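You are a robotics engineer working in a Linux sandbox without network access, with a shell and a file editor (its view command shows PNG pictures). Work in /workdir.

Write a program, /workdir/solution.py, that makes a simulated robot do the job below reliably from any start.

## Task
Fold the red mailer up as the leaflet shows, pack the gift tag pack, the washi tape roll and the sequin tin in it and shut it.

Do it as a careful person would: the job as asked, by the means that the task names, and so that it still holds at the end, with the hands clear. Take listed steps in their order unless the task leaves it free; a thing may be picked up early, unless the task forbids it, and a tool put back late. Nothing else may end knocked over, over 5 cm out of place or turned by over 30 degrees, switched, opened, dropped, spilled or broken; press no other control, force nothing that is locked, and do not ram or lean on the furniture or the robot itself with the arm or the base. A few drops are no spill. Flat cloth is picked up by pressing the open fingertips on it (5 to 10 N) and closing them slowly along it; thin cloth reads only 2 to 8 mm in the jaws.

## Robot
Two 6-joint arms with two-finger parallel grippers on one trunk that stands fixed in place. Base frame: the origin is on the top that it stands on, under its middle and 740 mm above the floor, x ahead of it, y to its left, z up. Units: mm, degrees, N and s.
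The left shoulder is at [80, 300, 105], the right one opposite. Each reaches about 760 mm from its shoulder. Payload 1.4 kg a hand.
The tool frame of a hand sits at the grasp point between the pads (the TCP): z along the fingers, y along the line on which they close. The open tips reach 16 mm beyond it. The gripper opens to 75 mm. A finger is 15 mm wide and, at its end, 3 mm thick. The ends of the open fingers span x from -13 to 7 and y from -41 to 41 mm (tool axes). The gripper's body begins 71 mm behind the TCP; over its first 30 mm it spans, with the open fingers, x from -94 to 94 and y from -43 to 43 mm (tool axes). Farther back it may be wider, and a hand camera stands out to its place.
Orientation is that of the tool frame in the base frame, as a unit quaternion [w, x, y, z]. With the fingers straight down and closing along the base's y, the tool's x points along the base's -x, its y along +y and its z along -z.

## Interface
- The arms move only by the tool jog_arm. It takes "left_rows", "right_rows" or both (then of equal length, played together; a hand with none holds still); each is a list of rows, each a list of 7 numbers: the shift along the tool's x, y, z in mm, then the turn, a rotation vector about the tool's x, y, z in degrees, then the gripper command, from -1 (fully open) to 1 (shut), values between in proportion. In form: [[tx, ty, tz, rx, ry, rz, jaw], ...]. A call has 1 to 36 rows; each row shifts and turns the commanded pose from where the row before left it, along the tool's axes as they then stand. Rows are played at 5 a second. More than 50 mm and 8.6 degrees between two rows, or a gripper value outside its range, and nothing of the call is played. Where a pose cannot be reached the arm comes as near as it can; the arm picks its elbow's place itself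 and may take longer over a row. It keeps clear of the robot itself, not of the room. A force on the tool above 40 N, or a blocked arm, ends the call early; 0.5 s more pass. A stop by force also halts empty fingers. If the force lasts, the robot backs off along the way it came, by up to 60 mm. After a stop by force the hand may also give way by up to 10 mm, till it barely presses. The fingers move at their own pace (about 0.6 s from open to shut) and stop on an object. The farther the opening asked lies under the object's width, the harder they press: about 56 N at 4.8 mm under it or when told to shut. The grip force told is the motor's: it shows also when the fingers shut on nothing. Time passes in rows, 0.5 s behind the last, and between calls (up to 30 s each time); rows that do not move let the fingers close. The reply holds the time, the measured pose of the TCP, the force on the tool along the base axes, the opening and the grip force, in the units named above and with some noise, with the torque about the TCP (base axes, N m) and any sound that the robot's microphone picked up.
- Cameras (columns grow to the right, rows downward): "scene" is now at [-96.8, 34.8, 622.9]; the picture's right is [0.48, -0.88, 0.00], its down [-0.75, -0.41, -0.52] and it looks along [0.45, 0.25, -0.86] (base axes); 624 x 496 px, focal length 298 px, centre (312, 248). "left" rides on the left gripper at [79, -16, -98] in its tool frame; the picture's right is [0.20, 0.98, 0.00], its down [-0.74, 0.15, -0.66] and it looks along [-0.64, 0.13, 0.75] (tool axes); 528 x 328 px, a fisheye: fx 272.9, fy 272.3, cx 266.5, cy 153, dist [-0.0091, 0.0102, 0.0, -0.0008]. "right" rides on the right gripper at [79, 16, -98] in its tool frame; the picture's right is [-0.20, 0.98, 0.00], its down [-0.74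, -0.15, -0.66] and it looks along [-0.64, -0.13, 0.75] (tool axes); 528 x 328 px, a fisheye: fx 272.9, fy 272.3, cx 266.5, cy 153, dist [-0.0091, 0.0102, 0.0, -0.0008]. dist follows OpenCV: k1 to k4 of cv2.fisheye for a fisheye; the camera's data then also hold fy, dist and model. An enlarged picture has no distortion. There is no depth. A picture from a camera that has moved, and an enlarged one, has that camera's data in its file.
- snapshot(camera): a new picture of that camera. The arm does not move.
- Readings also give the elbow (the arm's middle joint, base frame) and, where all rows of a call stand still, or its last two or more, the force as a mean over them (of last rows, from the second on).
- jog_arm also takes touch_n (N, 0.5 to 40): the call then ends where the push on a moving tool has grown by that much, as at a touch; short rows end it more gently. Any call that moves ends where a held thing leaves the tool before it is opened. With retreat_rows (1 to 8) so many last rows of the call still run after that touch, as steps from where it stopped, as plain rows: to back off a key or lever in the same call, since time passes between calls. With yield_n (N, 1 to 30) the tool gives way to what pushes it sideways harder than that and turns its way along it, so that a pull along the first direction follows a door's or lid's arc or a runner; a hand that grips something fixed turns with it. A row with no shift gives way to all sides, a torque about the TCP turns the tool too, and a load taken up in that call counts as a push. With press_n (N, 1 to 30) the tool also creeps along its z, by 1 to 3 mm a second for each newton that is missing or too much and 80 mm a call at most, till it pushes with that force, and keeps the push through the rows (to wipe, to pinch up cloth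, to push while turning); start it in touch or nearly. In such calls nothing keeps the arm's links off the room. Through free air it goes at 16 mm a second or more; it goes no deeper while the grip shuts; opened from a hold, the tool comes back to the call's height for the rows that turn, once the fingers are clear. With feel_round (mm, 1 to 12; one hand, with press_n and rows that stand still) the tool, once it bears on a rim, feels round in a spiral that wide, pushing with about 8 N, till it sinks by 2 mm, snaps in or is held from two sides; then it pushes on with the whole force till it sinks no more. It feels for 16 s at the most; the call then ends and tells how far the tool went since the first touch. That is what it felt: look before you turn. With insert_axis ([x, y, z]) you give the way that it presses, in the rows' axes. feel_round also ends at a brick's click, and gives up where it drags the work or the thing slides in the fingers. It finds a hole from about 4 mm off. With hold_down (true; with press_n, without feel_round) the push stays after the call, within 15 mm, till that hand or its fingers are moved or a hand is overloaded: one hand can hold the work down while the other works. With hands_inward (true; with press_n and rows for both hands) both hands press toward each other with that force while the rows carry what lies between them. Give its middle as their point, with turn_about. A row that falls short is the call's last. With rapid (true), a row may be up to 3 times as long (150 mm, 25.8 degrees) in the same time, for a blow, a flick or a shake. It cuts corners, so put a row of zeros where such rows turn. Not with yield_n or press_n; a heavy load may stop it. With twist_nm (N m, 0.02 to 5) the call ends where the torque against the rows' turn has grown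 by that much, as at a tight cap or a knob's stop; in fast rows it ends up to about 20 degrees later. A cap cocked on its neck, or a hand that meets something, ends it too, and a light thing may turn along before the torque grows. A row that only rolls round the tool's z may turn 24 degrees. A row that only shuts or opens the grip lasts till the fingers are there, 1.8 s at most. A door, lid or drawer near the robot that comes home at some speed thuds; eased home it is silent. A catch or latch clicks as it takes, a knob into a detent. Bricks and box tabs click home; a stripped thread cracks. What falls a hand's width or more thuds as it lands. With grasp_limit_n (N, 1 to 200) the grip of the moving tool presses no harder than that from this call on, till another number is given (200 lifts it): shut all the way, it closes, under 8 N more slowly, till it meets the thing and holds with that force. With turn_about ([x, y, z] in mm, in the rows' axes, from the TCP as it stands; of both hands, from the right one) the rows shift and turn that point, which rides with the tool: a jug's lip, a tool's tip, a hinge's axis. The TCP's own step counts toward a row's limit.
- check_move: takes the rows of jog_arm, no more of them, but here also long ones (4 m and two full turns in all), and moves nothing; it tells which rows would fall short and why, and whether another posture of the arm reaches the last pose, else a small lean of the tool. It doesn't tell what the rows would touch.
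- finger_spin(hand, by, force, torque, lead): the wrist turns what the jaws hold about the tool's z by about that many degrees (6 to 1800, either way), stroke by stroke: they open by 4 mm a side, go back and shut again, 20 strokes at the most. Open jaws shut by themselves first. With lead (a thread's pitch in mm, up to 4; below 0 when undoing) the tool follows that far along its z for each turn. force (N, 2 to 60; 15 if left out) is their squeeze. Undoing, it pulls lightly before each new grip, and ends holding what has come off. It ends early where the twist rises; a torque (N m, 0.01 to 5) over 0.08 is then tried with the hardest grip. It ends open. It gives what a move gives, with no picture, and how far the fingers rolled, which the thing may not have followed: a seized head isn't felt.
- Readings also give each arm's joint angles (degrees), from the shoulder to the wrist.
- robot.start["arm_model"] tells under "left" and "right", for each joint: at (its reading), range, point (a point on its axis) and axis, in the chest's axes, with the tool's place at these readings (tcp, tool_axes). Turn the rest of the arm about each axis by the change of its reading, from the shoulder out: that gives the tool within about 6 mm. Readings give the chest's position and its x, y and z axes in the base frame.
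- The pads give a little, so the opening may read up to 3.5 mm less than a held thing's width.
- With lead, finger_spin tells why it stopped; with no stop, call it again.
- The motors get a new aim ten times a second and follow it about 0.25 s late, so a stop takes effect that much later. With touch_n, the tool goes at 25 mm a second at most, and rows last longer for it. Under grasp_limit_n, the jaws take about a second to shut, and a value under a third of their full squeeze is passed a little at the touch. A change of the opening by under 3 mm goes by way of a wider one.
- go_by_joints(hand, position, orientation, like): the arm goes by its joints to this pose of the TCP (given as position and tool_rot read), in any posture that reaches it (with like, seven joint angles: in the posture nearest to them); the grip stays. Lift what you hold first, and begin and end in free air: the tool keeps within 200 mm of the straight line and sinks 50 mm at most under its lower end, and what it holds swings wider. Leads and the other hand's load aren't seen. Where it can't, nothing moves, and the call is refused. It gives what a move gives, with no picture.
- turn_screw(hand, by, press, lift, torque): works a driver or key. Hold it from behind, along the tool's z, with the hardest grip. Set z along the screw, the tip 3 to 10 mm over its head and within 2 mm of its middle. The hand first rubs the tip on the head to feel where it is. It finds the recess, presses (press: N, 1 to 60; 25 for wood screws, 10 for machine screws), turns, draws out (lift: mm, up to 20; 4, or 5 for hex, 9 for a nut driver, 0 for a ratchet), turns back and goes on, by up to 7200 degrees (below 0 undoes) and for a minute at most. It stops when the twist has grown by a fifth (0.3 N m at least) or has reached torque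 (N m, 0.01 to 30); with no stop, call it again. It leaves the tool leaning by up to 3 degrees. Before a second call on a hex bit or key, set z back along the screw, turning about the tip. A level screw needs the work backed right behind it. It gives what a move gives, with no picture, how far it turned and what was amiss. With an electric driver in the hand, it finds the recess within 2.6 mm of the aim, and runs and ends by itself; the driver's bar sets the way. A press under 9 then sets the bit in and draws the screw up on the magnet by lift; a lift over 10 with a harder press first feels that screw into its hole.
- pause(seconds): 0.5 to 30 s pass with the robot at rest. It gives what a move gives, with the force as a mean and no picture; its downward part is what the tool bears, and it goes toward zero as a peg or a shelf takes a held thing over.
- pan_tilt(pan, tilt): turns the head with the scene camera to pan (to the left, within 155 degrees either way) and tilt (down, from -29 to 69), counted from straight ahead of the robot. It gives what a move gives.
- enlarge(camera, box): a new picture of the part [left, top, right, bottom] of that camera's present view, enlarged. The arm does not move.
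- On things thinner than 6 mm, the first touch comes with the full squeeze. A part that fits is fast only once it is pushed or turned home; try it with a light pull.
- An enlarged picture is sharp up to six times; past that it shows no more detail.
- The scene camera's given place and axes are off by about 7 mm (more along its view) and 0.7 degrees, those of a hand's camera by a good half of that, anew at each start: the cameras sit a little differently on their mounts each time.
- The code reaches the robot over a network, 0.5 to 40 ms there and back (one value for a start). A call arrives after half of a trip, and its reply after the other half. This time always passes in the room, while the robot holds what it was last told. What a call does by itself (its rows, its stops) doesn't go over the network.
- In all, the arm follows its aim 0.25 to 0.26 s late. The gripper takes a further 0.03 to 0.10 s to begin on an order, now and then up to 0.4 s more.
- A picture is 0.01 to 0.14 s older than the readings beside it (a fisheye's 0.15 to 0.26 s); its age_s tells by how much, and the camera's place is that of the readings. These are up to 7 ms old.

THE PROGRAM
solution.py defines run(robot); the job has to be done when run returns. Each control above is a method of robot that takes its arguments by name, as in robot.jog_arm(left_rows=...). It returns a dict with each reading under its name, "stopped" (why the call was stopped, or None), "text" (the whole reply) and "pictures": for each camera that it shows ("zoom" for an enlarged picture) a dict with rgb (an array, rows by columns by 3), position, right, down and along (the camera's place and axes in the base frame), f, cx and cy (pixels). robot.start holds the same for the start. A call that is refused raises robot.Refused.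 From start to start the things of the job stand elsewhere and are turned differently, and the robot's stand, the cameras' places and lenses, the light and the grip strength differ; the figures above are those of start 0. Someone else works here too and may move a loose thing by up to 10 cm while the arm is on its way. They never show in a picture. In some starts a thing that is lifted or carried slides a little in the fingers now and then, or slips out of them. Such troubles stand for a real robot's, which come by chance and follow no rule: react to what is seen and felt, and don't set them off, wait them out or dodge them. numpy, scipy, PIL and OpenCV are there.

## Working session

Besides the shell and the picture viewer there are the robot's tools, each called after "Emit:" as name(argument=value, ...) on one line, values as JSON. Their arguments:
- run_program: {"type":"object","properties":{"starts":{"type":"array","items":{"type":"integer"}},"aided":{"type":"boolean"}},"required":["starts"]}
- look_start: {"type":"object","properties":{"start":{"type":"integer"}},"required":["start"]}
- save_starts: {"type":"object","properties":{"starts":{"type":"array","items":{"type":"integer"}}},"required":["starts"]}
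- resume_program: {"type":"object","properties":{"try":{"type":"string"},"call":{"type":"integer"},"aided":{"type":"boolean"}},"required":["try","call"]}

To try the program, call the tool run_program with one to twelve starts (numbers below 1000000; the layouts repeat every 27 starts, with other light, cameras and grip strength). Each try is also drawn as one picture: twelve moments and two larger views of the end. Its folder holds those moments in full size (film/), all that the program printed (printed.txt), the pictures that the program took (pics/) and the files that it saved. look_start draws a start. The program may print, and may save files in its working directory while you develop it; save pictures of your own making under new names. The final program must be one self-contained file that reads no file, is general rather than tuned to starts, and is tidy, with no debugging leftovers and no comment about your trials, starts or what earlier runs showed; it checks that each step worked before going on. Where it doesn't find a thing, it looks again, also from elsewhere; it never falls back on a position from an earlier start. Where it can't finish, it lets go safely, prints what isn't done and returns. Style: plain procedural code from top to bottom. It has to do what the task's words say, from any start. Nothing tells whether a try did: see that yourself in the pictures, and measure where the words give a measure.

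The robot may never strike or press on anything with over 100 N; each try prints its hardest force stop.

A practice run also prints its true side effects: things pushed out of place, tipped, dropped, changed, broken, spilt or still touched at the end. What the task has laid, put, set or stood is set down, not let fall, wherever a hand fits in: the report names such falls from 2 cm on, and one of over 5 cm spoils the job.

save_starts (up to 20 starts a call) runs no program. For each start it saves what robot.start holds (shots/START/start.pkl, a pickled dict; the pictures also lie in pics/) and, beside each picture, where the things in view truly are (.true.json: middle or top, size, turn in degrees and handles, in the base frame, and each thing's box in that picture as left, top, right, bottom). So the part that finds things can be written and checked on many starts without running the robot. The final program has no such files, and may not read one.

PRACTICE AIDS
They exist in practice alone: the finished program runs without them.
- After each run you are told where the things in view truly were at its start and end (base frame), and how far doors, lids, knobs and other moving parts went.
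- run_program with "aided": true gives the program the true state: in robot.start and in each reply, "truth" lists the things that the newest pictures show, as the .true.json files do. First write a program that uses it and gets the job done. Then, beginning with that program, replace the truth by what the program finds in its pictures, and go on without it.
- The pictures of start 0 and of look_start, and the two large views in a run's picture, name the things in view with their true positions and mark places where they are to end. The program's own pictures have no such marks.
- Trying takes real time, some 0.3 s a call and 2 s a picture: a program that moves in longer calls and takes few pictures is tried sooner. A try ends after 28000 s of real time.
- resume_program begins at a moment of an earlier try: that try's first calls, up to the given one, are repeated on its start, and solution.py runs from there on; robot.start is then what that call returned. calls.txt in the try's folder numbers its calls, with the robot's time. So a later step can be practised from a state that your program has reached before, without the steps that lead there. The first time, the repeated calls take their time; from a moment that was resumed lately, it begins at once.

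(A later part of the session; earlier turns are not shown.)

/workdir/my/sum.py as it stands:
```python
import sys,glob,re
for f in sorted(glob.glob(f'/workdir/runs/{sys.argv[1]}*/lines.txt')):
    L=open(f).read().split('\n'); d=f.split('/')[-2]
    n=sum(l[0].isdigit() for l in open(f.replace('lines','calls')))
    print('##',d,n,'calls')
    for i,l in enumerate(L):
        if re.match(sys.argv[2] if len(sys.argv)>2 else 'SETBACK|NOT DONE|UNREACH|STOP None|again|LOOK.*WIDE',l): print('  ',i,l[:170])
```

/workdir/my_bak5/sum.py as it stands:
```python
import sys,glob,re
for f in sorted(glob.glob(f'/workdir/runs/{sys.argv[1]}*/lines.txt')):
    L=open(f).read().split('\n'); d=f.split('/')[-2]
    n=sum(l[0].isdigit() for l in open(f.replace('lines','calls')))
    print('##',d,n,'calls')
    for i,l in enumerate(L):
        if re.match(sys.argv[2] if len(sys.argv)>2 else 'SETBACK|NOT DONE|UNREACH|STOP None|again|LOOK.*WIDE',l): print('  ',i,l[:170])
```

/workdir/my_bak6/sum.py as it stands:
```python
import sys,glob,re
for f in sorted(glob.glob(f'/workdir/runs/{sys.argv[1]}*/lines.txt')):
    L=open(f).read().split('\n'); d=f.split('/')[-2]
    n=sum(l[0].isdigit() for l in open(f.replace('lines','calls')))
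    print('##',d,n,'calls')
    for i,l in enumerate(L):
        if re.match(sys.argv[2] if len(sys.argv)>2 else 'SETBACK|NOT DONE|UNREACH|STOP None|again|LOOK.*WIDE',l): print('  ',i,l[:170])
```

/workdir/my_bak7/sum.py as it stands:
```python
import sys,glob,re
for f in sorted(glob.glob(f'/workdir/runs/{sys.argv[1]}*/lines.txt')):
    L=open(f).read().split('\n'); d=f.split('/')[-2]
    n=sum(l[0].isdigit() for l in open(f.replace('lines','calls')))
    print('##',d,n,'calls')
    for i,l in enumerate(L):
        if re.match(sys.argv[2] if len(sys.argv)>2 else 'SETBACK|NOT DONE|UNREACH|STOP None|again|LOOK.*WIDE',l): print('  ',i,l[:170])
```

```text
truly, parts that move: red mailer left lid wing turns from 90 (shut) to 0 (open) degrees: 0 at the start, 0 to 172 on the way, 93.5 at the end; red mailer tuck flap turns from 90 (shut) to 0 (open) degrees: -0 at the start, -17 to 113.3 on the way, 88.5 at the end; red mailer lid turns from 90 (shut) to 0 (open) degrees: -0 at the start, -29.1 to 91.1 on the way, 91 at the end; red mailer left back ear turns from 90 (shut) to 0 (open) degrees: 0 at the start, -35.6 to 152.2 on the way, 89.6 at the end; red mailer back wall turns from 90 (shut) to 0 (open) degrees: -0 at the start, -0.7 to 148.9 on the way, 91.2 at the end; red mailer right lid wing turns from 90 (shut) to 0 (open) degrees: 0 at the start, -2.2 to 170.4 on the way, 89.9 at the end; red mailer right inner wall turns from 90 (shut) to 0 (open) degrees: 0 at the start, -0.2 to 111.3 on the way, 91 at the end; red mailer left outer wall turns from 90 (shut) to 0 (open) degrees: 0 at the start, -0.1 to 91 on the way, 89.6 at the end
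setback: out of reach
done

start 62: the program ran to its end; ended at 1268 s after 654 calls; force stops 1, the hardest at 40 N; side effects: none; picture: runs/086_start62/film.png
truly, at the start (base frame, mm): red mailer middle [148.0, 90.0, 2.0], turned -77.0 degrees; gift tag pack middle [390.0, -248.0, 14.0], turned -66.0 degrees; red mailer inside top [152.0, 91.0, 3.0], turned -77.0 degrees; washi tape roll middle [306.0, -280.0, 14.0], turned -69.0 degrees; sequin tin middle [222.0, -312.0, 14.0], turned -69.0 degrees; small kit board middle [306.0, -280.0, 3.0], turned -69.0 degrees; red mailer left lid wing middle [306.0, 240.0, 2.0], turned to 0.0 degrees (shut 90.0, open 0.0); red mailer tuck flap middle [417.0, 152.0, 2.0], turned to -0.0 degrees (shut 90.0, open 0.0); red mailer lid middle [330.0, 132.0, 2.0], turned to -0.0 degrees (shut 90.0, open 0.0); red mailer left back ear middle [211.0, 230.0, 2.0], turned to 0.0 degrees (shut 90.0, open 0.0); mailer leaflet middle [568.0, 105.0, 133.0], turned -105.0 degrees; red mailer back wall middle [240.0, 111.0, 2.0], turned to -0.0 degrees (shut 90.0, open 0.0); red mailer right lid wing middle [356.0, 24.0, 2.0], turned to 0.0 degrees (shut 90.0, open 0.0); red mailer right inner wall middle [194.0, -107.0, 2.0], turned to 0.0 degrees (shut 90.0, open 0.0); red mailer left outer wall middle [119.0, 218.0, 2.0], turned to 0.0 degrees (shut 90.0, open 0.0); red mailer left wall top middle [111.0, 253.0, 2.0], turned to 0.0 degrees (shut 90.0, open 0.0)
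truly, at the end (base frame, mm): red mailer middle [263.0, -10.0, 2.0], turned -113.0 degrees; red mailer inside top [266.0, -12.0, 3.0], turned -113.0 degrees; small kit board middle [308.0, -285.0, 3.0], turned -68.0 degrees; red mailer right wall top middle [225.0, -98.0, 67.0], turned to 89.1 degrees (shut 90.0, open 0.0); red mailer left front ear middle [266.0, 92.0, 35.0], turned to 89.5 degrees (shut 90.0, open 0.0); red mailer left wall top middle [300.0, 77.0, 67.0], turned to 89.3 degrees (shut 90.0, open 0.0); red mailer right outer wall middle [224.0, -101.0, 34.0], turned to 89.6 degrees (shut 90.0, open 0.0); red mailer left outer wall middle [301.0, 80.0, 34.0], turned to 89.6 degrees (shut 90.0, open 0.0); red mailer right inner wall middle [227.0, -94.0, 35.0], turned to 90.3 degrees (shut 90.0, open 0.0); red mailer right lid wing middle [229.0, -89.0, 40.0], turned to 93.1 degrees (shut 90.0, open 0.0); red mailer left inner wall middle [299.0, 74.0, 35.0], turned to 90.0 degrees (shut 90.0, open 0.0); red mailer left lid wing middle [297.0, 68.0, 40.0], turned to 93.9 degrees (shut 90.0, open 0.0); red mailer right front ear middle [191.0, -83.0, 35.0], turned to 89.5 degrees (shut 90.0, open 0.0); red mailer back wall middle [319.0, -34.0, 34.0], turned to 91.2 degrees (shut 90.0, open 0.0); red mailer lid middle [263.0, -10.0, 64.0], turned to 91.0 degrees (shut 90.0, open 0.0); red mailer front wall middle [203.0, 15.0, 34.0], turned to 84.4 degrees (shut 90.0, open 0.0)
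truly, parts that move: red mailer left lid wing turns from 90 (shut) to 0 (open) degrees: 0 at the start, 0 to 162.3 on the way, 93.9 at the end; red mailer tuck flap turns from 90 (shut) to 0 (open) degrees: -0 at the start, -17.8 to 114.3 on the way, 88.5 at the end; red mailer lid turns from 90 (shut) to 0 (open) degrees: -0 at the start, -24.1 to 91.1 on the way, 91 at the end; red mailer left back ear turns from 90 (shut) to 0 (open) degrees: 0 at the start, -28.5 to 147.2 on the way, 89.5 at the end; red mailer back wall turns from 90 (shut) to 0 (open) degrees: -0 at the start, -0.2 to 147.2 on the way, 91.2 at the end; red mailer right lid wing turns from 90 (shut) to 0 (open) degrees: 0 at the start, -1.3 to 160.8 on the way, 93.1 at the end; red mailer right inner wall turns from 90 (shut) to 0 (open) degrees: 0 at the start, -0.6 to 110.4 on the way, 90.3 at the end; red mailer left outer wall turns from 90 (shut) to 0 (open) degrees: 0 at the start, -0.1 to 90.5 on the way, 89.6 at the end
setback: stopped in row 2 (right hand): the force on the tool passed its limit at 40 N (the readings are from after the stop); the commanded pose is now the measured one
setback: the gift tag pack is not under the hand
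setback: row 1 steps farther than a row can; nothing moved
done

start 60: the program ran to its end; ended at 991 s after 535 calls; force stops 0; side effects: none; picture: runs/086_start60/film.png
truly, at the start (base frame, mm): red mailer middle [210.0, 149.0, 2.0], turned 104.0 degrees; gift tag pack middle [-16.0, 666.0, 14.0], turned 34.0 degrees; red mailer inside top [206.0, 148.0, 3.0], turned 104.0 degrees; washi tape roll middle [30.0, 589.0, 14.0], turned 31.0 degrees; sequin tin middle [76.0, 512.0, 14.0], turned 31.0 degrees; red mailer right front ear middle [271.0, 290.0, 2.0], turned to -0.0 degrees (shut 90.0, open 0.0); red mailer front wall middle [301.0, 171.0, 2.0], turned to 0.0 degrees (shut 90.0, open 0.0); red mailer right outer wall middle [179.0, 276.0, 2.0], turned to 0.0 degrees (shut 90.0, open 0.0); red mailer right wall top middle [170.0, 311.0, 2.0], turned to 0.0 degrees (shut 90.0, open 0.0); red mailer right inner wall middle [162.0, 345.0, 2.0], turned to 0.0 degrees (shut 90.0, open 0.0); red mailer left front ear middle [329.0, 52.0, 2.0], turned to -0.0 degrees (shut 90.0, open 0.0); red mailer left inner wall middle [257.0, -48.0, 2.0], turned to 0.0 degrees (shut 90.0, open 0.0); red mailer right back ear middle [91.0, 246.0, 2.0], turned to 0.0 degrees (shut 90.0, open 0.0); red mailer left outer wall middle [241.0, 22.0, 2.0], turned to 0.0 degrees (shut 90.0, open 0.0); red mailer left wall top middle [249.0, -13.0, 2.0], turned to 0.0 degrees (shut 90.0, open 0.0); red mailer back wall middle [118.0, 127.0, 2.0], turned to -0.0 degrees (shut 90.0, open 0.0)
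truly, at the end (base frame, mm): red mailer middle [256.0, -7.0, 2.0], turned -111.0 degrees; red mailer inside top [260.0, -8.0, 3.0], turned -111.0 degrees; red mailer right wall top middle [222.0, -96.0, 67.0], turned to 79.2 degrees (shut 90.0, open 0.0); red mailer left front ear middle [256.0, 95.0, 35.0], turned to 89.5 degrees (shut 90.0, open 0.0); red mailer left wall top middle [290.0, 82.0, 67.0], turned to 89.4 degrees (shut 90.0, open 0.0); red mailer right outer wall middle [220.0, -99.0, 34.0], turned to 89.7 degrees (shut 90.0, open 0.0); red mailer right inner wall middle [223.0, -92.0, 36.0], turned to 100.1 degrees (shut 90.0, open 0.0); red mailer left outer wall middle [291.0, 85.0, 34.0], turned to 89.6 degrees (shut 90.0, open 0.0); red mailer right lid wing middle [225.0, -87.0, 40.0], turned to 93.5 degrees (shut 90.0, open 0.0); red mailer left inner wall middle [289.0, 78.0, 35.0], turned to 90.0 degrees (shut 90.0, open 0.0); red mailer left lid wing middle [288.0, 74.0, 40.0], turned to 89.1 degrees (shut 90.0, open 0.0); red mailer right front ear middle [187.0, -82.0, 35.0], turned to 89.6 degrees (shut 90.0, open 0.0); red mailer back wall middle [313.0, -29.0, 34.0], turned to 91.2 degrees (shut 90.0, open 0.0); red mailer lid middle [256.0, -7.0, 64.0], turned to 91.0 degrees (shut 90.0, open 0.0); red mailer front wall middle [196.0, 16.0, 34.0], turned to 85.2 degrees (shut 90.0, open 0.0); red mailer tuck flap middle [201.0, 14.0, 33.0], turned to 88.6 degrees (shut 90.0, open 0.0)
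truly, parts that move: red mailer right front ear turns from 90 (shut) to 0 (open) degrees: -0 at the start, -0 to 165.4 on the way, 89.6 at the end; red mailer front wall turns from 90 (shut) to 0 (open) degrees: 0 at the start, 0 to 91.4 on the way, 85.2 at the end; red mailer right outer wall turns from 90 (shut) to 0 (open) degrees: 0 at the start, 0 to 90.5 on the way, 89.7 at the end; red mailer right wall top turns from 90 (shut) to 0 (open) degrees: 0 at the start, -0.1 to 80.3 on the way, 79.2 at the end; red mailer right inner wall turns from 90 (shut) to 0 (open) degrees: 0 at the start, 0 to 111.2 on the way, 100.1 at the end; red mailer left front ear turns from 90 (shut) to 0 (open) degrees: -0 at the start, -0 to 163.2 on the way, 89.5 at the end; red mailer left inner wall turns from 90 (shut) to 0 (open) degrees: 0 at the start, 0 to 110.1 on the way, 90 at the end; red mailer right back ear turns from 90 (shut) to 0 (open) degrees: 0 at the start, -38.7 to 147.6 on the way, 89.6 at the end
setback: row 1 steps farther than a row can; nothing moved
setback: row 1 steps farther than a row can; nothing moved
done

start 58: the program ran to its end; ended at 947 s after 527 calls; force stops 0; side effects: none; picture: runs/086_start58/film.png
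truly, at the start (base frame, mm): red mailer middle [290.0, 143.0, 2.0], turned 64.0 degrees; gift tag pack middle [172.0, 461.0, 14.0], turned -135.0 degrees; red mailer inside top [286.0, 144.0, 3.0], turned 64.0 degrees; washi tape roll middle [112.0, 528.0, 14.0], turned -138.0 degrees; sequin tin middle [52.0, 595.0, 14.0], turned -138.0 degrees; red mailer right inner wall middle [377.0, 325.0, 2.0], turned to 0.0 degrees (shut 90.0, open 0.0); red mailer right wall top middle [361.0, 293.0, 2.0], turned to 0.0 degrees (shut 90.0, open 0.0); red mailer right outer wall middle [346.0, 261.0, 2.0], turned to 0.0 degrees (shut 90.0, open 0.0); red mailer right front ear middle [426.0, 213.0, 2.0], turned to -0.0 degrees (shut 90.0, open 0.0); red mailer right back ear middle [259.0, 293.0, 2.0], turned to 0.0 degrees (shut 90.0, open 0.0); red mailer front wall middle [374.0, 102.0, 2.0], turned to 0.0 degrees (shut 90.0, open 0.0); red mailer back wall middle [205.0, 183.0, 2.0], turned to -0.0 degrees (shut 90.0, open 0.0); red mailer right lid wing middle [169.0, 324.0, 2.0], turned to 0.0 degrees (shut 90.0, open 0.0); red mailer lid middle [121.0, 223.0, 2.0], turned to -0.0 degrees (shut 90.0, open 0.0); red mailer left front ear middle [321.0, -8.0, 2.0], turned to -0.0 degrees (shut 90.0, open 0.0); red mailer left outer wall middle [233.0, 24.0, 2.0], turned to 0.0 degrees (shut 90.0, open 0.0)
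truly, at the end (base frame, mm): red mailer middle [266.0, -18.0, 2.0], turned -115.0 degrees; red mailer inside top [269.0, -20.0, 3.0], turned -115.0 degrees; red mailer right wall top middle [226.0, -105.0, 67.0], turned to 89.0 degrees (shut 90.0, open 0.0); red mailer right outer wall middle [224.0, -108.0, 34.0], turned to 89.6 degrees (shut 90.0, open 0.0); red mailer left front ear middle [272.0, 84.0, 35.0], turned to 89.5 degrees (shut 90.0, open 0.0); red mailer right inner wall middle [227.0, -101.0, 35.0], turned to 90.4 degrees (shut 90.0, open 0.0); red mailer left wall top middle [306.0, 68.0, 67.0], turned to 82.4 degrees (shut 90.0, open 0.0); red mailer right lid wing middle [230.0, -96.0, 40.0], turned to 92.5 degrees (shut 90.0, open 0.0); red mailer left outer wall middle [307.0, 71.0, 34.0], turned to 89.6 degrees (shut 90.0, open 0.0); red mailer left inner wall middle [304.0, 65.0, 35.0], turned to 96.9 degrees (shut 90.0, open 0.0); red mailer left lid wing middle [302.0, 60.0, 40.0], turned to 91.6 degrees (shut 90.0, open 0.0); red mailer right front ear middle [192.0, -89.0, 35.0], turned to 89.6 degrees (shut 90.0, open 0.0); red mailer back wall middle [321.0, -44.0, 34.0], turned to 91.2 degrees (shut 90.0, open 0.0); red mailer lid middle [266.0, -18.0, 64.0], turned to 91.0 degrees (shut 90.0, open 0.0); red mailer front wall middle [207.0, 9.0, 34.0], turned to 84.3 degrees (shut 90.0, open 0.0); red mailer tuck flap middle [212.0, 7.0, 33.0], turned to 88.5 degrees (shut 90.0, open 0.0)
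truly, parts that move: red mailer right inner wall turns from 90 (shut) to 0 (open) degrees: 0 at the start, 0 to 111.5 on the way, 90.4 at the end; red mailer right wall top turns from 90 (shut) to 0 (open) degrees: 0 at the start, 0 to 96.8 on the way, 89 at the end; red mailer right outer wall turns from 90 (shut) to 0 (open) degrees: 0 at the start, -0.3 to 90.8 on the way, 89.6 at the end; red mailer right front ear turns from 90 (shut) to 0 (open) degrees: -0 at the start, -0 to 167.1 on the way, 89.6 at the end; red mailer right back ear turns from 90 (shut) to 0 (open) degrees: 0 at the start, -27.9 to 152.8 on the way, 89.6 at the end; red mailer front wall turns from 90 (shut) to 0 (open) degrees: 0 at the start, 0 to 90.7 on the way, 84.3 at the end; red mailer back wall turns from 90 (shut) to 0 (open) degrees: -0 at the start, -0.2 to 147.1 on the way, 91.2 at the end; red mailer right lid wing turns from 90 (shut) to 0 (open) degrees: 0 at the start, 0 to 161.4 on the way, 92.5 at the end
done

start 64: the program ran to its end; ended at 970 s after 543 calls; force stops 1, the hardest at 40 N; side effects: none; picture: runs/086_start64/film.png
truly, at the start (base frame, mm): red mailer middle [248.0, 168.0, 2.0], turned 57.0 degrees; gift tag pack middle [176.0, 598.0, 14.0], turned 60.0 degrees; red mailer inside top [245.0, 170.0, 3.0], turned 57.0 degrees; washi tape roll middle [252.0, 550.0, 14.0], turned 57.0 degrees; sequin tin middle [328.0, 501.0, 14.0], turned 57.0 degrees; red mailer right inner wall middle [358.0, 338.0, 2.0], turned to 0.0 degrees (shut 90.0, open 0.0); red mailer right wall top middle [338.0, 309.0, 2.0], turned to 0.0 degrees (shut 90.0, open 0.0); red mailer right front ear middle [393.0, 221.0, 2.0], turned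 to -0.0 degrees (shut 90.0, open 0.0); red mailer right outer wall middle [319.0, 278.0, 2.0], turned to 0.0 degrees (shut 90.0, open 0.0); red mailer right back ear middle [236.0, 321.0, 2.0], turned to 0.0 degrees (shut 90.0, open 0.0); red mailer front wall middle [327.0, 118.0, 2.0], turned to 0.0 degrees (shut 90.0, open 0.0); red mailer back wall middle [169.0, 219.0, 2.0], turned to -0.0 degrees (shut 90.0, open 0.0); red mailer right lid wing middle [151.0, 363.0, 2.0], turned to 0.0 degrees (shut 90.0, open 0.0); small kit board middle [252.0, 550.0, 3.0], turned 57.0 degrees; red mailer lid middle [91.0, 269.0, 2.0], turned to -0.0 degrees (shut 90.0, open 0.0); red mailer left front ear middle [260.0, 15.0, 2.0], turned to -0.0 degrees (shut 90.0, open 0.0)
truly, at the end (base frame, mm): red mailer middle [272.0, -13.0, 2.0], turned -112.0 degrees; red mailer inside top [276.0, -15.0, 3.0], turned -112.0 degrees; red mailer right wall top middle [236.0, -101.0, 67.0], turned to 88.0 degrees (shut 90.0, open 0.0); red mailer right outer wall middle [235.0, -105.0, 34.0], turned to 89.6 degrees (shut 90.0, open 0.0); red mailer left front ear middle [273.0, 89.0, 35.0], turned to 89.6 degrees (shut 90.0, open 0.0); red mailer right inner wall middle [238.0, -98.0, 35.0], turned to 91.4 degrees (shut 90.0, open 0.0); red mailer left wall top middle [308.0, 75.0, 67.0], turned to 83.0 degrees (shut 90.0, open 0.0); red mailer right lid wing middle [240.0, -94.0, 40.0], turned to 89.1 degrees (shut 90.0, open 0.0); red mailer left outer wall middle [309.0, 78.0, 34.0], turned to 89.6 degrees (shut 90.0, open 0.0); red mailer left inner wall middle [306.0, 71.0, 35.0], turned to 96.3 degrees (shut 90.0, open 0.0); red mailer left lid wing middle [304.0, 65.0,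 40.0], turned to 96.1 degrees (shut 90.0, open 0.0); red mailer right front ear middle [202.0, -87.0, 35.0], turned to 89.6 degrees (shut 90.0, open 0.0); red mailer back wall middle [329.0, -36.0, 34.0], turned to 91.2 degrees (shut 90.0, open 0.0); small kit board middle [253.0, 553.0, 3.0], turned 57.0 degrees; red mailer lid middle [272.0, -13.0, 64.0], turned to 91.0 degrees (shut 90.0, open 0.0); red mailer front wall middle [212.0, 11.0, 34.0], turned to 84.2 degrees (shut 90.0, open 0.0)
truly, parts that move: red mailer right inner wall turns from 90 (shut) to 0 (open) degrees: 0 at the start, 0 to 110.9 on the way, 91.4 at the end; red mailer right wall top turns from 90 (shut) to 0 (open) degrees: 0 at the start, -0.1 to 98.5 on the way, 88 at the end; red mailer right front ear turns from 90 (shut) to 0 (open) degrees: -0 at the start, -0 to 164.1 on the way, 89.6 at the end; red mailer right outer wall turns from 90 (shut) to 0 (open) degrees: 0 at the start, 0 to 90.6 on the way, 89.6 at the end; red mailer right back ear turns from 90 (shut) to 0 (open) degrees: 0 at the start, -25.2 to 154.6 on the way, 89.6 at the end; red mailer front wall turns from 90 (shut) to 0 (open) degrees: 0 at the start, 0 to 90.7 on the way, 84.2 at the end; red mailer back wall turns from 90 (shut) to 0 (open) degrees: -0 at the start, -0.1 to 145.5 on the way, 91.2 at the end; red mailer right lid wing turns from 90 (shut) to 0 (open) degrees: 0 at the start, -0.1 to 155.2 on the way, 89.1 at the end
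setback: a finger came down on something
done

start 65: the program ran to its end; ended at 947 s after 520 calls; force stops 0; side effects: none; picture: runs/086_start65/film.png
truly, at the start (base frame, mm): red mailer middle [241.0, 203.0, 2.0], turned 123.0 degrees; gift tag pack middle [106.0, 645.0, 14.0], turned -24.0 degrees; red mailer inside top [238.0, 201.0, 3.0], turned 123.0 degrees; washi tape roll middle [65.0, 565.0, 14.0], turned -27.0 degrees; sequin tin middle [24.0, 485.0, 14.0], turned -27.0 degrees; red mailer front wall middle [320.0, 254.0, 2.0], turned to 0.0 degrees (shut 90.0, open 0.0); red mailer left front ear middle [386.0, 150.0, 2.0], turned to -0.0 degrees (shut 90.0, open 0.0); red mailer right front ear middle [253.0, 356.0, 2.0], turned to -0.0 degrees (shut 90.0, open 0.0); red mailer left outer wall middle [312.0, 93.0, 2.0], turned to 0.0 degrees (shut 90.0, open 0.0); red mailer right outer wall middle [171.0, 313.0, 2.0], turned to 0.0 degrees (shut 90.0, open 0.0); red mailer left wall top middle [332.0, 63.0, 2.0], turned to 0.0 degrees (shut 90.0, open 0.0); red mailer right wall top middle [151.0, 343.0, 2.0], turned to 0.0 degrees (shut 90.0, open 0.0); red mailer left inner wall middle [351.0, 33.0, 2.0], turned to 0.0 degrees (shut 90.0, open 0.0); red mailer back wall middle [162.0, 152.0, 2.0], turned to -0.0 degrees (shut 90.0, open 0.0); red mailer right inner wall middle [132.0, 373.0, 2.0], turned to 0.0 degrees (shut 90.0, open 0.0); red mailer left back ear middle [230.0, 50.0, 2.0], turned to 0.0 degrees (shut 90.0, open 0.0)
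truly, at the end (base frame, mm): red mailer middle [284.0, -5.0, 2.0], turned -110.0 degrees; red mailer inside top [288.0, -6.0, 3.0], turned -110.0 degrees; red mailer right wall top middle [252.0, -95.0, 67.0], turned to 82.6 degrees (shut 90.0, open 0.0); red mailer left wall top middle [316.0, 84.0, 67.0], turned to 83.8 degrees (shut 90.0, open 0.0); red mailer left front ear middle [282.0, 97.0, 34.0], turned to 89.5 degrees (shut 90.0, open 0.0); red mailer right outer wall middle [251.0, -98.0, 34.0], turned to 89.6 degrees (shut 90.0, open 0.0); red mailer right inner wall middle [253.0, -91.0, 35.0], turned to 96.7 degrees (shut 90.0, open 0.0); red mailer left outer wall middle [317.0, 88.0, 34.0], turned to 89.6 degrees (shut 90.0, open 0.0); red mailer right lid wing middle [255.0, -87.0, 40.0], turned to 90.4 degrees (shut 90.0, open 0.0); red mailer left inner wall middle [315.0, 81.0, 35.0], turned to 95.5 degrees (shut 90.0, open 0.0); red mailer left lid wing middle [314.0, 76.0, 40.0], turned to 90.9 degrees (shut 90.0, open 0.0); red mailer right front ear middle [218.0, -82.0, 34.0], turned to 89.5 degrees (shut 90.0, open 0.0); red mailer back wall middle [341.0, -26.0, 34.0], turned to 91.2 degrees (shut 90.0, open 0.0); red mailer lid middle [284.0, -5.0, 65.0], turned to 90.8 degrees (shut 90.0, open 0.0); red mailer front wall middle [224.0, 16.0, 34.0], turned to 86.5 degrees (shut 90.0, open 0.0); red mailer tuck flap middle [228.0, 15.0, 33.0], turned to 88.8 degrees (shut 90.0, open 0.0)
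truly, parts that move: red mailer front wall turns from 90 (shut) to 0 (open) degrees: 0 at the start, 0 to 90.3 on the way, 86.5 at the end; red mailer left front ear turns from 90 (shut) to 0 (open) degrees: -0 at the start, -0 to 167.3 on the way, 89.5 at the end; red mailer right front ear turns from 90 (shut) to 0 (open) degrees: -0 at the start, -0 to 165.6 on the way, 89.5 at the end; red mailer left outer wall turns from 90 (shut) to 0 (open) degrees: 0 at the start, -0.1 to 90.5 on the way, 89.6 at the end; red mailer right outer wall turns from 90 (shut) to 0 (open) degrees: 0 at the start, 0 to 90.6 on the way, 89.6 at the end; red mailer left wall top turns from 90 (shut) to 0 (open) degrees: 0 at the start, 0 to 98.8 on the way, 83.8 at the end; red mailer right wall top turns from 90 (shut) to 0 (open) degrees: 0 at the start, 0 to 97.9 on the way, 82.6 at the end; red mailer left inner wall turns from 90 (shut) to 0 (open) degrees: 0 at the start, 0 to 107.1 on the way, 95.5 at the end
done

start 67: the program ran to its end; ended at 946 s after 518 calls; force stops 0; side effects: none; picture: runs/086_start67/film.png
truly, at the start (base frame, mm): red mailer middle [238.0, 126.0, 2.0], turned 123.0 degrees; gift tag pack middle [3.0, 486.0, 14.0], turned 107.0 degrees; red mailer inside top [235.0, 124.0, 3.0], turned 123.0 degrees; washi tape roll middle [91.0, 508.0, 14.0], turned 104.0 degrees; sequin tin middle [178.0, 530.0, 14.0], turned 104.0 degrees; red mailer front wall middle [317.0, 177.0, 2.0], turned to 0.0 degrees (shut 90.0, open 0.0); red mailer right front ear middle [250.0, 279.0, 2.0], turned to -0.0 degrees (shut 90.0, open 0.0); red mailer left front ear middle [383.0, 74.0, 2.0], turned to -0.0 degrees (shut 90.0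, open 0.0); red mailer right outer wall middle [167.0, 236.0, 2.0], turned to 0.0 degrees (shut 90.0, open 0.0); red mailer right wall top middle [148.0, 266.0, 2.0], turned to 0.0 degrees (shut 90.0, open 0.0); red mailer left inner wall middle [349.0, -44.0, 2.0], turned to 0.0 degrees (shut 90.0, open 0.0); red mailer right inner wall middle [128.0, 296.0, 2.0], turned to 0.0 degrees (shut 90.0, open 0.0); red mailer left wall top middle [329.0, -14.0, 2.0], turned to 0.0 degrees (shut 90.0, open 0.0); red mailer left outer wall middle [310.0, 16.0, 2.0], turned to 0.0 degrees (shut 90.0, open 0.0); red mailer left back ear middle [227.0, -27.0, 2.0], turned to 0.0 degrees (shut 90.0, open 0.0); red mailer back wall middle [159.0, 75.0, 2.0], turned to -0.0 degrees (shut 90.0, open 0.0)
truly, at the end (base frame, mm): red mailer middle [273.0, -9.0, 2.0], turned -113.0 degrees; red mailer inside top [277.0, -11.0, 3.0], turned -113.0 degrees; red mailer right wall top middle [236.0, -97.0, 67.0], turned to 86.0 degrees (shut 90.0, open 0.0); red mailer left front ear middle [276.0, 93.0, 35.0], turned to 89.5 degrees (shut 90.0, open 0.0); red mailer left wall top middle [311.0, 78.0, 67.0], turned to 82.3 degrees (shut 90.0, open 0.0); red mailer right outer wall middle [235.0, -100.0, 34.0], turned to 89.6 degrees (shut 90.0, open 0.0); red mailer left outer wall middle [312.0, 81.0, 34.0], turned to 89.6 degrees (shut 90.0, open 0.0); red mailer right inner wall middle [237.0, -93.0, 35.0], turned to 93.4 degrees (shut 90.0, open 0.0); red mailer right lid wing middle [239.0, -90.0, 40.0], turned to 89.6 degrees (shut 90.0, open 0.0); red mailer left inner wall middle [309.0, 75.0, 35.0], turned to 97.0 degrees (shut 90.0, open 0.0); red mailer left lid wing middle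 [307.0, 68.0, 40.0], turned to 95.4 degrees (shut 90.0, open 0.0); red mailer right front ear middle [202.0, -82.0, 35.0], turned to 89.8 degrees (shut 90.0, open 0.0); red mailer back wall middle [329.0, -33.0, 34.0], turned to 91.2 degrees (shut 90.0, open 0.0); red mailer lid middle [274.0, -9.0, 64.0], turned to 91.0 degrees (shut 90.0, open 0.0); red mailer front wall middle [214.0, 16.0, 34.0], turned to 84.0 degrees (shut 90.0, open 0.0); red mailer tuck flap middle [219.0, 14.0, 33.0], turned to 88.5 degrees (shut 90.0, open 0.0)
truly, parts that move: red mailer front wall turns from 90 (shut) to 0 (open) degrees: 0 at the start, 0 to 90.9 on the way, 84 at the end; red mailer right front ear turns from 90 (shut) to 0 (open) degrees: -0 at the start, -0 to 164.5 on the way, 89.8 at the end; red mailer left front ear turns from 90 (shut) to 0 (open) degrees: -0 at the start, -0 to 166.2 on the way, 89.5 at the end; red mailer right outer wall turns from 90 (shut) to 0 (open) degrees: 0 at the start, 0 to 90.5 on the way, 89.6 at the end; red mailer right wall top turns from 90 (shut) to 0 (open) degrees: 0 at the start, -0.1 to 98.2 on the way, 86 at the end; red mailer left inner wall turns from 90 (shut) to 0 (open) degrees: 0 at the start, 0 to 110.9 on the way, 97 at the end; red mailer right inner wall turns from 90 (shut) to 0 (open) degrees: 0 at the start, 0 to 110.8 on the way, 93.4 at the end; red mailer left wall top turns from 90 (shut) to 0 (open) degrees: 0 at the start, 0 to 98.8 on the way, 82.3 at the end
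done

start 68: the program ran to its end; ended at 975 s after 546 calls; force stops 1, the hardest at 42 N; side effects: none; picture: runs/086_start68/film.png
truly, at the start (base frame, mm): red mailer middle [245.0, 110.0, 2.0], turned 120.0 degrees; gift tag pack middle [182.0, 619.0, 14.0], turned 5.0 degrees; red mailer inside top [242.0, 108.0, 3.0], turned 120.0 degrees; washi tape roll middle [186.0, 529.0, 14.0], turned 2.0 degrees; sequin tin middle [189.0, 439.0, 14.0], turned 2.0 degrees; red mailer right front ear middle [265.0, 262.0, 2.0], turned to -0.0 degrees (shut 90.0, open 0.0); red mailer front wall middle [327.0, 156.0, 2.0], turned to 0.0 degrees (shut 90.0, open 0.0); red mailer right outer wall middle [180.0, 223.0, 2.0], turned to 0.0 degrees (shut 90.0, open 0.0); red mailer right wall top middle [162.0, 254.0, 2.0], turned to 0.0 degrees (shut 90.0, open 0.0); red mailer left inner wall middle [346.0, -66.0, 2.0], turned to 0.0 degrees (shut 90.0, open 0.0); red mailer left front ear middle [387.0, 50.0, 2.0], turned to -0.0 degrees (shut 90.0, open 0.0); red mailer right inner wall middle [144.0, 285.0, 2.0], turned to 0.0 degrees (shut 90.0, open 0.0); red mailer left wall top middle [329.0, -35.0, 2.0], turned to 0.0 degrees (shut 90.0, open 0.0); red mailer left outer wall middle [311.0, -4.0, 2.0], turned to 0.0 degrees (shut 90.0, open 0.0); red mailer left back ear middle [226.0, -43.0, 2.0], turned to 0.0 degrees (shut 90.0, open 0.0); small kit board middle [186.0, 529.0, 3.0], turned 2.0 degrees
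truly, at the end (base frame, mm): red mailer middle [276.0, -6.0, 2.0], turned -113.0 degrees; red mailer inside top [279.0, -8.0, 3.0], turned -113.0 degrees; red mailer right wall top middle [239.0, -94.0, 67.0], turned to 83.6 degrees (shut 90.0, open 0.0); red mailer left front ear middle [278.0, 96.0, 35.0], turned to 89.6 degrees (shut 90.0, open 0.0); red mailer left wall top middle [312.0, 82.0, 67.0], turned to 85.9 degrees (shut 90.0, open 0.0); red mailer right outer wall middle [238.0, -97.0, 34.0], turned to 89.6 degrees (shut 90.0, open 0.0); red mailer right inner wall middle [240.0, -91.0, 35.0], turned to 95.8 degrees (shut 90.0, open 0.0); red mailer left outer wall middle [313.0, 85.0, 34.0], turned to 89.6 degrees (shut 90.0, open 0.0); red mailer right lid wing middle [243.0, -86.0, 40.0], turned to 92.0 degrees (shut 90.0, open 0.0); red mailer left inner wall middle [311.0, 78.0, 35.0], turned to 93.4 degrees (shut 90.0, open 0.0); red mailer left lid wing middle [309.0, 72.0, 40.0], turned to 94.1 degrees (shut 90.0, open 0.0); red mailer right front ear middle [205.0, -80.0, 35.0], turned to 89.5 degrees (shut 90.0, open 0.0); small kit board middle [188.0, 533.0, 3.0], turned 2.0 degrees; red mailer back wall middle [332.0, -30.0, 34.0], turned to 91.2 degrees (shut 90.0, open 0.0); red mailer lid middle [276.0, -6.0, 64.0], turned to 91.0 degrees (shut 90.0, open 0.0); red mailer front wall middle [216.0, 19.0, 34.0], turned to 84.1 degrees (shut 90.0, open 0.0)
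truly, parts that move: red mailer right front ear turns from 90 (shut) to 0 (open) degrees: -0 at the start, -0 to 166 on the way, 89.5 at the end; red mailer front wall turns from 90 (shut) to 0 (open) degrees: 0 at the start, 0 to 91.1 on the way, 84.1 at the end; red mailer right outer wall turns from 90 (shut) to 0 (open) degrees: 0 at the start, 0 to 90.6 on the way, 89.6 at the end; red mailer right wall top turns from 90 (shut) to 0 (open) degrees: 0 at the start, 0 to 98.1 on the way, 83.6 at the end; red mailer left inner wall turns from 90 (shut) to 0 (open) degrees: 0 at the start, 0 to 112 on the way, 93.4 at the end; red mailer left front ear turns from 90 (shut) to 0 (open) degrees: -0 at the start, -0 to 168.6 on the way, 89.6 at the end; red mailer right inner wall turns from 90 (shut) to 0 (open) degrees: 0 at the start, 0 to 111.1 on the way, 95.8 at the end; red mailer left wall top turns from 90 (shut) to 0 (open) degrees: 0 at the start, 0 to 98.7 on the way, 85.9 at the end
setback: stopped in row 4 (left hand): the force on the tool passed its limit at 42 N (the readings are from after the stop); the commanded pose is now the measured one
done

start 69: the program ran to its end; ended at 977 s after 527 calls; force stops 0; side effects: none; picture: runs/086_start69/film.png
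truly, at the start (base frame, mm): red mailer middle [305.0, 146.0, 2.0], turned 103.0 degrees; gift tag pack middle [156.0, 425.0, 14.0], turned 172.0 degrees; red mailer inside top [301.0, 146.0, 3.0], turned 103.0 degrees; washi tape roll middle [174.0, 513.0, 14.0], turned 169.0 degrees; sequin tin middle [191.0, 602.0, 14.0], turned 169.0 degrees; red mailer right front ear middle [367.0, 287.0, 2.0], turned to -0.0 degrees (shut 90.0, open 0.0); red mailer right outer wall middle [274.0, 274.0, 2.0], turned to 0.0 degrees (shut 90.0, open 0.0); red mailer front wall middle [396.0, 168.0, 2.0], turned to 0.0 degrees (shut 90.0, open 0.0); red mailer right wall top middle [266.0, 309.0, 2.0], turned to 0.0 degrees (shut 90.0, open 0.0); red mailer right inner wall middle [258.0, 343.0, 2.0], turned to 0.0 degrees (shut 90.0, open 0.0); red mailer right back ear middle [186.0, 244.0, 2.0], turned to 0.0 degrees (shut 90.0, open 0.0); red mailer left front ear middle [423.0, 49.0, 2.0], turned to -0.0 degrees (shut 90.0, open 0.0); red mailer back wall middle [213.0, 125.0, 2.0], turned to -0.0 degrees (shut 90.0, open 0.0); red mailer left inner wall middle [352.0, -50.0, 2.0], turned to 0.0 degrees (shut 90.0, open 0.0); red mailer left outer wall middle [335.0, 19.0, 2.0], turned to 0.0 degrees (shut 90.0, open 0.0); red mailer left wall top middle [343.0, -16.0, 2.0], turned to 0.0 degrees (shut 90.0, open 0.0)
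truly, at the end (base frame, mm): red mailer middle [269.0, -8.0, 2.0], turned -112.0 degrees; red mailer inside top [273.0, -10.0, 3.0], turned -112.0 degrees; red mailer right wall top middle [234.0, -97.0, 67.0], turned to 82.6 degrees (shut 90.0, open 0.0); red mailer right outer wall middle [233.0, -100.0, 34.0], turned to 89.6 degrees (shut 90.0, open 0.0); red mailer left front ear middle [270.0, 94.0, 35.0], turned to 89.8 degrees (shut 90.0, open 0.0); red mailer right inner wall middle [235.0, -93.0, 35.0], turned to 96.8 degrees (shut 90.0, open 0.0); red mailer left wall top middle [304.0, 80.0, 67.0], turned to 86.6 degrees (shut 90.0, open 0.0); red mailer right lid wing middle [238.0, -88.0, 40.0], turned to 92.6 degrees (shut 90.0, open 0.0); red mailer left outer wall middle [306.0, 83.0, 34.0], turned to 89.6 degrees (shut 90.0, open 0.0); red mailer left inner wall middle [303.0, 76.0, 35.0], turned to 92.7 degrees (shut 90.0, open 0.0); red mailer left lid wing middle [301.0, 71.0, 40.0], turned to 92.1 degrees (shut 90.0, open 0.0); red mailer right front ear middle [199.0, -83.0, 35.0], turned to 89.6 degrees (shut 90.0, open 0.0); small kit board middle [177.0, 517.0, 3.0], turned 169.0 degrees; red mailer back wall middle [326.0, -31.0, 34.0], turned to 91.2 degrees (shut 90.0, open 0.0); red mailer lid middle [269.0, -9.0, 64.0], turned to 91.0 degrees (shut 90.0, open 0.0); red mailer front wall middle [209.0, 16.0, 34.0], turned to 84.1 degrees (shut 90.0, open 0.0)
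truly, parts that move: red mailer right front ear turns from 90 (shut) to 0 (open) degrees: -0 at the start, -0 to 165.5 on the way, 89.6 at the end; red mailer right outer wall turns from 90 (shut) to 0 (open) degrees: 0 at the start, 0 to 90.5 on the way, 89.6 at the end; red mailer front wall turns from 90 (shut) to 0 (open) degrees: 0 at the start, 0 to 90.9 on the way, 84.1 at the end; red mailer right wall top turns from 90 (shut) to 0 (open) degrees: 0 at the start, -0.1 to 98.8 on the way, 82.6 at the end; red mailer right inner wall turns from 90 (shut) to 0 (open) degrees: 0 at the start, 0 to 110.9 on the way, 96.8 at the end; red mailer right back ear turns from 90 (shut) to 0 (open) degrees: 0 at the start, -27.9 to 151.9 on the way, 89.6 at the end; red mailer left front ear turns from 90 (shut) to 0 (open) degrees: -0 at the start, -0 to 160.7 on the way, 89.8 at the end; red mailer back wall turns from 90 (shut) to 0 (open) degrees: -0 at the start, -0.1 to 147 on the way, 91.2 at the end
done

start 70: the program ran to its end; ended at 1023 s after 556 calls; force stops 1, the hardest at 40 N; side effects: none; picture: runs/086_start70/film.png
truly, at the start (base frame, mm): red mailer middle [312.0, 201.0, 2.0], turned 103.0 degrees; gift tag pack middle [-1.0, 624.0, 14.0], turned 86.0 degrees; red mailer inside top [308.0, 200.0, 3.0], turned 103.0 degrees; washi tape roll middle [88.0, 612.0, 14.0], turned 83.0 degrees; sequin tin middle [178.0, 601.0, 14.0], turned 83.0 degrees; red mailer right front ear middle [374.0, 342.0, 2.0], turned to -0.0 degrees (shut 90.0, open 0.0); red mailer front wall middle [404.0, 223.0, 2.0], turned to 0.0 degrees (shut 90.0, open 0.0); red mailer right outer wall middle [282.0, 328.0, 2.0], turned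 to 0.0 degrees (shut 90.0, open 0.0); red mailer right wall top middle [274.0, 363.0, 2.0], turned to 0.0 degrees (shut 90.0, open 0.0); red mailer right inner wall middle [266.0, 398.0, 2.0], turned to 0.0 degrees (shut 90.0, open 0.0); red mailer left front ear middle [431.0, 103.0, 2.0], turned to -0.0 degrees (shut 90.0, open 0.0); red mailer right back ear middle [194.0, 299.0, 2.0], turned to 0.0 degrees (shut 90.0, open 0.0); red mailer back wall middle [221.0, 179.0, 2.0], turned to -0.0 degrees (shut 90.0, open 0.0); red mailer left outer wall middle [343.0, 74.0, 2.0], turned to 0.0 degrees (shut 90.0, open 0.0); red mailer left wall top middle [351.0, 39.0, 2.0], turned to 0.0 degrees (shut 90.0, open 0.0); red mailer left back ear middle [250.0, 60.0, 2.0], turned to 0.0 degrees (shut 90.0, open 0.0)
truly, at the end (base frame, mm): red mailer middle [270.0, -14.0, 2.0], turned -112.0 degrees; red mailer inside top [274.0, -16.0, 3.0], turned -112.0 degrees; red mailer right wall top middle [234.0, -102.0, 67.0], turned to 82.9 degrees (shut 90.0, open 0.0); red mailer right outer wall middle [233.0, -105.0, 34.0], turned to 89.6 degrees (shut 90.0, open 0.0); red mailer left front ear middle [272.0, 88.0, 35.0], turned to 89.6 degrees (shut 90.0, open 0.0); red mailer left wall top middle [306.0, 74.0, 67.0], turned to 88.9 degrees (shut 90.0, open 0.0); red mailer right inner wall middle [236.0, -99.0, 35.0], turned to 96.4 degrees (shut 90.0, open 0.0); red mailer right lid wing middle [238.0, -94.0, 40.0], turned to 92.8 degrees (shut 90.0, open 0.0); red mailer left outer wall middle [307.0, 77.0, 34.0], turned to 89.6 degrees (shut 90.0, open 0.0); red mailer left inner wall middle [305.0, 70.0, 35.0], turned to 90.5 degrees (shut 90.0, open 0.0); red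 mailer left lid wing middle [303.0, 65.0, 40.0], turned to 94.1 degrees (shut 90.0, open 0.0); red mailer right front ear middle [200.0, -88.0, 35.0], turned to 89.5 degrees (shut 90.0, open 0.0); red mailer back wall middle [327.0, -37.0, 34.0], turned to 91.2 degrees (shut 90.0, open 0.0); red mailer lid middle [270.0, -14.0, 64.0], turned to 91.0 degrees (shut 90.0, open 0.0); red mailer front wall middle [210.0, 10.0, 34.0], turned to 84.3 degrees (shut 90.0, open 0.0); red mailer tuck flap middle [216.0, 8.0, 33.0], turned to 88.5 degrees (shut 90.0, open 0.0)
truly, parts that move: red mailer right front ear turns from 90 (shut) to 0 (open) degrees: -0 at the start, -0 to 163.8 on the way, 89.5 at the end; red mailer front wall turns from 90 (shut) to 0 (open) degrees: 0 at the start, 0 to 91.1 on the way, 84.3 at the end; red mailer right outer wall turns from 90 (shut) to 0 (open) degrees: 0 at the start, 0 to 90.5 on the way, 89.6 at the end; red mailer right wall top turns from 90 (shut) to 0 (open) degrees: 0 at the start, 0 to 98.6 on the way, 82.9 at the end; red mailer right inner wall turns from 90 (shut) to 0 (open) degrees: 0 at the start, 0 to 112.1 on the way, 96.4 at the end; red mailer left front ear turns from 90 (shut) to 0 (open) degrees: -0 at the start, -0 to 167.2 on the way, 89.6 at the end; red mailer right back ear turns from 90 (shut) to 0 (open) degrees: 0 at the start, -27.9 to 154.2 on the way, 89.6 at the end; red mailer back wall turns from 90 (shut) to 0 (open) degrees: -0 at the start, -0.1 to 146.8 on the way, 91.2 at the end
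setback: nothing in the fingers
setback: a finger came down on something
done
```

```bash
cd /workdir; python3 my/sum.py 086 2>/dev/null | grep -v -E "UNREACH" | head -90
```

```text
## 086_start34 434 calls
   114 LOOK raise_back (257,-87,1) F37 B89 L-10 be+-18 be--14 mis1898 WIDE | err
   137 LOOK turn_blank (285,2,270) F46 B81 L-10 be+-18 be--14 mis766 WIDE | err
   140 LOOK steady_front (271,-3,270) F83 B80 L-10 be+-18 be--14 mis725 WIDE | err
   147 LOOK turn_in_ear (271,-3,270) F83 B80 L-10 be+-18 be--14 fe-139 mis770 WIDE | err fe-+43
   154 LOOK turn_in_ear (271,-4,271) F83 B74 L-10 be+-18 be-95 fe-90 mis742 WIDE | err
   155 LOOK ears (286,-3,273) F47 B77 L-10 be+-18 be-90 fe-90 mis787 WIDE | err
   159 LOOK steady_front (272,16,270) F83 B77 L-10 be+-18 be-90 fe-90 mis729 WIDE | err
   166 LOOK turn_in_ear (272,17,270) F83 B77 L-10 be+-18 be-90 fe-90 fe+99 mis769 WIDE | err
   173 LOOK turn_in_ear (272,17,270) F83 B71 L-10 be+115 be-90 fe-90 fe+90 mis780 WIDE | err be++27
   191 LOOK erect_side (286,21,268) F52 B85 L-10 be+90 be-90 fe-90 fe+90 o+13 t+-70 i+-92 mis917 WIDE | err t+-155 i+-93
   195 LOOK steady_front (274,15,272) F83 B83 L-10 be+90 be-90 fe-90 fe+90 o+13 t+-70 i+-92 mis801 WIDE | err t+-155 i+-93
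   213 LOOK erect_side (292,14,268) F52 B86 L-10 be-90 fe-90 mis1003 WIDE | err t+-51 i++142 fe++48
   217 LOOK steady_front (273,17,271) F83 B83 L-10 be-90 fe-90 mis1167 WIDE | err t+-51 i++142 fe++48
   221 LOOK erect_side (271,17,270) F83 B90 L-10 be-90 fe-90 mis1086 WIDE | err t+-51 i++142 fe++48
   235 LOOK erect_side (287,18,268) F53 B88 L-10 be+90 be-90 fe-90 fe+90 o+14 t+33 i+52 mis861 WIDE | err t+-48 i++52 L-5 fe++48
   257 LOOK erect_side (285,19,269) F53 B87 L-10 be-90 fe-90 mis864 WIDE | err t+-17 i++100 fe++48
   258 NOT DONE lock a side wall
## 086_start35 581 calls
   76 LOOK turn_blank (222,-78,-9) F42 mis1057 WIDE | err fe--18
   92 LOOK raise_back (222,-77,-10) F42 T12 mis1008 WIDE | err T-8 fe--18
   116 LOOK raise_back (220,-69,-12) F38 B85 L-14 be+-23 be--17 mis2492 WIDE | err fe--18
   132 LOOK turn_blank (223,6,315) F73 B66 L-14 be+-23 be--17 mis4244 WIDE | err F+26 fe-+44 B-12
   142 LOOK turn_blank (272,29,271) F100 B70 L-14 be+-23 be--17 mis1408 WIDE | err F+51 fe-+40
   145 STOP None ["row 7 (row 7: the arm would meet the robot's body; short by 10.0 mm and 2.0 degrees)"]
   146 STOP None ["row 1 (row 1: the arm would meet the robot's body; short by 22.0 mm and 4.0 degrees)"]
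   147 STOP None ["row 1 (row 1: the arm would meet the robot's body; short by 24.0 mm and 5.0 degrees)"]
   148 STOP None ["row 1 (row 1: the arm would meet the robot's body; short by 24.0 mm and 5.0 degrees)"]
   149 STOP None ["row 1 (row 1: the arm would meet the robot's body; short by 23.0 mm and 5.0 degrees)"]
   150 STOP None ["row 1 (row 1: the arm would meet the robot's body; short by 22.0 mm and 5.0 degrees)"]
   151 SETBACK hold_wall out of reach
   152 STOP None ["row 7 (row 7: the arm would meet the robot's body; short by 6.0 mm and 0.0 degrees)"]
   153 STOP None ["row 1 (row 1: the arm would meet the robot's body; short by 27.0 mm and 6.0 degrees)"]
   154 LOOK steady_front (168,-4,267) F45 B70 L-14 be+-23 be--17 mis807 WIDE | err F+6 fe-+18
   155 STOP None ["row 1 (row 1: the arm would meet the robot's body; short by 5.0 mm and 1.0 degrees)"]
   156 STOP None ["row 1 (row 1: the arm would meet the robot's body; short by 6.0 mm and 1.0 degrees)"]
   159 LOOK steady_front (189,-28,250) F83 B72 L-14 be+-23 be--17 mis1255 WIDE | err fe-+24
   167 LOOK turn_in_ear (189,-28,250) F83 B72 L-14 be+-23 be--17 fe--26 mis881 WIDE | err
   174 LOOK turn_in_ear (189,-28,250) F83 B72 L-14 be+-23 be--17 fe-99 mis885 WIDE | err
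   181 LOOK turn_in_ear (189,-29,250) F83 B71 L-14 be+-23 be-89 fe-90 mis886 WIDE | err
   182 STOP None ["row 9 (row 9: the arm would meet the robot's body; short by 4.0 mm and 0.0 degrees)"]
   183 LOOK ears (212,-37,245) F47 B71 L-14 be+-23 be-90 fe-90 mis1194 WIDE | err
   187 LOOK steady_front (267,33,269) F83 B73 L-14 be+-23 be-90 fe-90 mis933 WIDE | err
   194 LOOK turn_in_ear (267,34,269) F83 B73 L-14 be+-23 be-90 fe-90 fe+99 mis869 WIDE | err
   201 LOOK turn_in_ear (267,33,269) F83 B70 L-14 be+122 be-90 fe-90 fe+90 mis798 WIDE | err be++33
   212 again r 79,-17,73 F 3,-1,9 w0 (271,38,270) F90 B83 L-13 fe+102 be+94 o+91 t+80 i+13 fe-98 be-88
   227 LOOK steady_front (271,-2,270) F83 B87 L-14 be-90 fe-90 mis769 WIDE | err
   245 LOOK erect_side (279,-3,270) F89 B90 L-14 mis862 WIDE | err o-+16 i--12
   257 LOOK fetch (279,-2,270) F89 B90 L-14 mis775 WIDE | err
   262 LOOK pack (280,-2,270) F89 B90 L-14 mis783 WIDE | err
   269 LOOK fetch (280,-2,270) F89 B90 L-14 mis784 WIDE | err
   272 LOOK pack (282,-2,270) F89 B90 L-14 mis784 WIDE | err
   278 LOOK fetch (282,-2,270) F89 B90 L-14 mis797 WIDE | err
   281 LOOK pack (282,-2,269) F90 B90 L-14 mis798 WIDE | err
   327 LOOK bend_tuck (282,-17,271) F89 T99 B85 L-14 w+93 w-93 mis1261 WIDE | err T+48 L-16
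   329 LOOK wings (263,-13,252) F91 T68 B95 L-14 w+93 w-93 mis1716 WIDE | err T+17 L-16 B+7
   331 LOOK close_lid (259,-10,250) F90 T68 B87 L-14 w+93 w-93 mis1436 WIDE | err T+17 y+3 L-16
## 086_start58 527 calls
## 086_start60 533 calls
   54 LOOK bend_back (262,78,184) F49 T7 mis793 WIDE | err F+16
   62 LOOK bend_back (261,76,183) F49 T7 B26 mis866 WIDE | err F+18
   238 LOOK fold_wings (258,-123,263) F90 B93 L-3 w+95 w-104 mis51 WIDE | err w-+20
   241 SETBACK bend_tuck row 1 steps farther than a row can; nothing moved
   249 SETBACK bend_tuck row 1 steps farther than a row can; nothing moved
   256 STOP None ['row 27 (row 27: joint 4, 6 at its end (1 is at the shoulder); short by 10.0 mm and 3.0 degrees)']
   257 STOP None ['row 2 (row 2: joint 4 at its end (1 is at the shoulder); short by 25.0 mm and 3.0 degrees)']
   267 LOOK wings (267,-11,253) F88 T52 B92 L-3 w+93 w-93 mis802 WIDE | err
## 086_start62 652 calls
   82 LOOK turn_blank (208,-86,-7) F43 mis1084 WIDE | err fe--21
   98 LOOK raise_back (206,-85,-8) F43 T10 mis1070 WIDE | err T-10 fe--21
   100 LOOK bend_back (206,-81,-8) F43 T10 mis791 WIDE | err T-10 fe--21
   108 LOOK bend_back (206,-79,-8) F43 T11 B26 mis816 WIDE | err T+8 fe--21
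   120 LOOK raise_back (205,-77,-9) F38 B85 L-12 be+-16 be--14 mis2541 WIDE | err fe--21 y+3
   136 LOOK turn_blank (226,-7,315) F80 B64 L-12 be+-16 be--14 mis3626 WIDE | err B-13 fe-+47 F+33
   149 LOOK turn_blank (222,-11,309) F52 B69 L-12 be+-16 be--14 mis1811 WIDE | err fe-+28 F+9
   166 STOP None ["row 9 (row 9: the arm would meet the robot's body; short by 10.0 mm and 2.0 degrees)"]
   168 LOOK steady_front (222,-14,259) F83 B73 L-12 be+-16 be--14 mis988 WIDE | err fe-+34
   189 LOOK turn_in_ear (221,-16,259) F83 B70 L-12 be+-16 be-87 fe-90 mis654 WIDE | err
   190 STOP None ["row 1 (row 1: the arm would meet the robot's body; short by 3.0 mm and 3.0 degrees)"]
   191 LOOK ears (222,-42,264) F48 B72 L-12 be+-16 be-90 fe-90 mis758 WIDE | err
   195 LOOK steady_front (265,28,270) F83 B72 L-12 be+-16 be-90 fe-90 mis852 WIDE | err
   202 LOOK turn_in_ear (265,29,270) F83 B72 L-12 be+-16 be-90 fe-90 fe+100 mis823 WIDE | err
   209 LOOK turn_in_ear (265,29,270) F83 B68 L-12 be+98 be-90 fe-90 fe+90 mis751 WIDE | err
   226 SETBACK build_side stopped in row 2 (right hand): the force on the tool passed its limit at 40 N (the readings are from after the stop); the commanded pose is now the mea
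   227 STOP None ['row 7 (row 7: joint 4 at its end (1 is at the shoulder); short by 8.0 mm and 0.0 degrees)']
   236 LOOK erect_side (279,22,266) F83 B87 L-12 be-90 fe-90 mis779 WIDE | err i++99 t++27
   253 LOOK erect_side (280,22,266) F85 B87 L-12 be+90 be-90 fe-90 fe+90 o+88 t+95 i+62 mis818 WIDE | err i+-28
   274 LOOK erect_side (279,-2,270) F90 B88 L-12 mis852 WIDE | err o-+62 i-+13
   278 SETBACK fetch the gift tag pack is not under the hand
   282 LOOK pack (280,-2,270) F89 B88 L-12 mis785 WIDE | err
```

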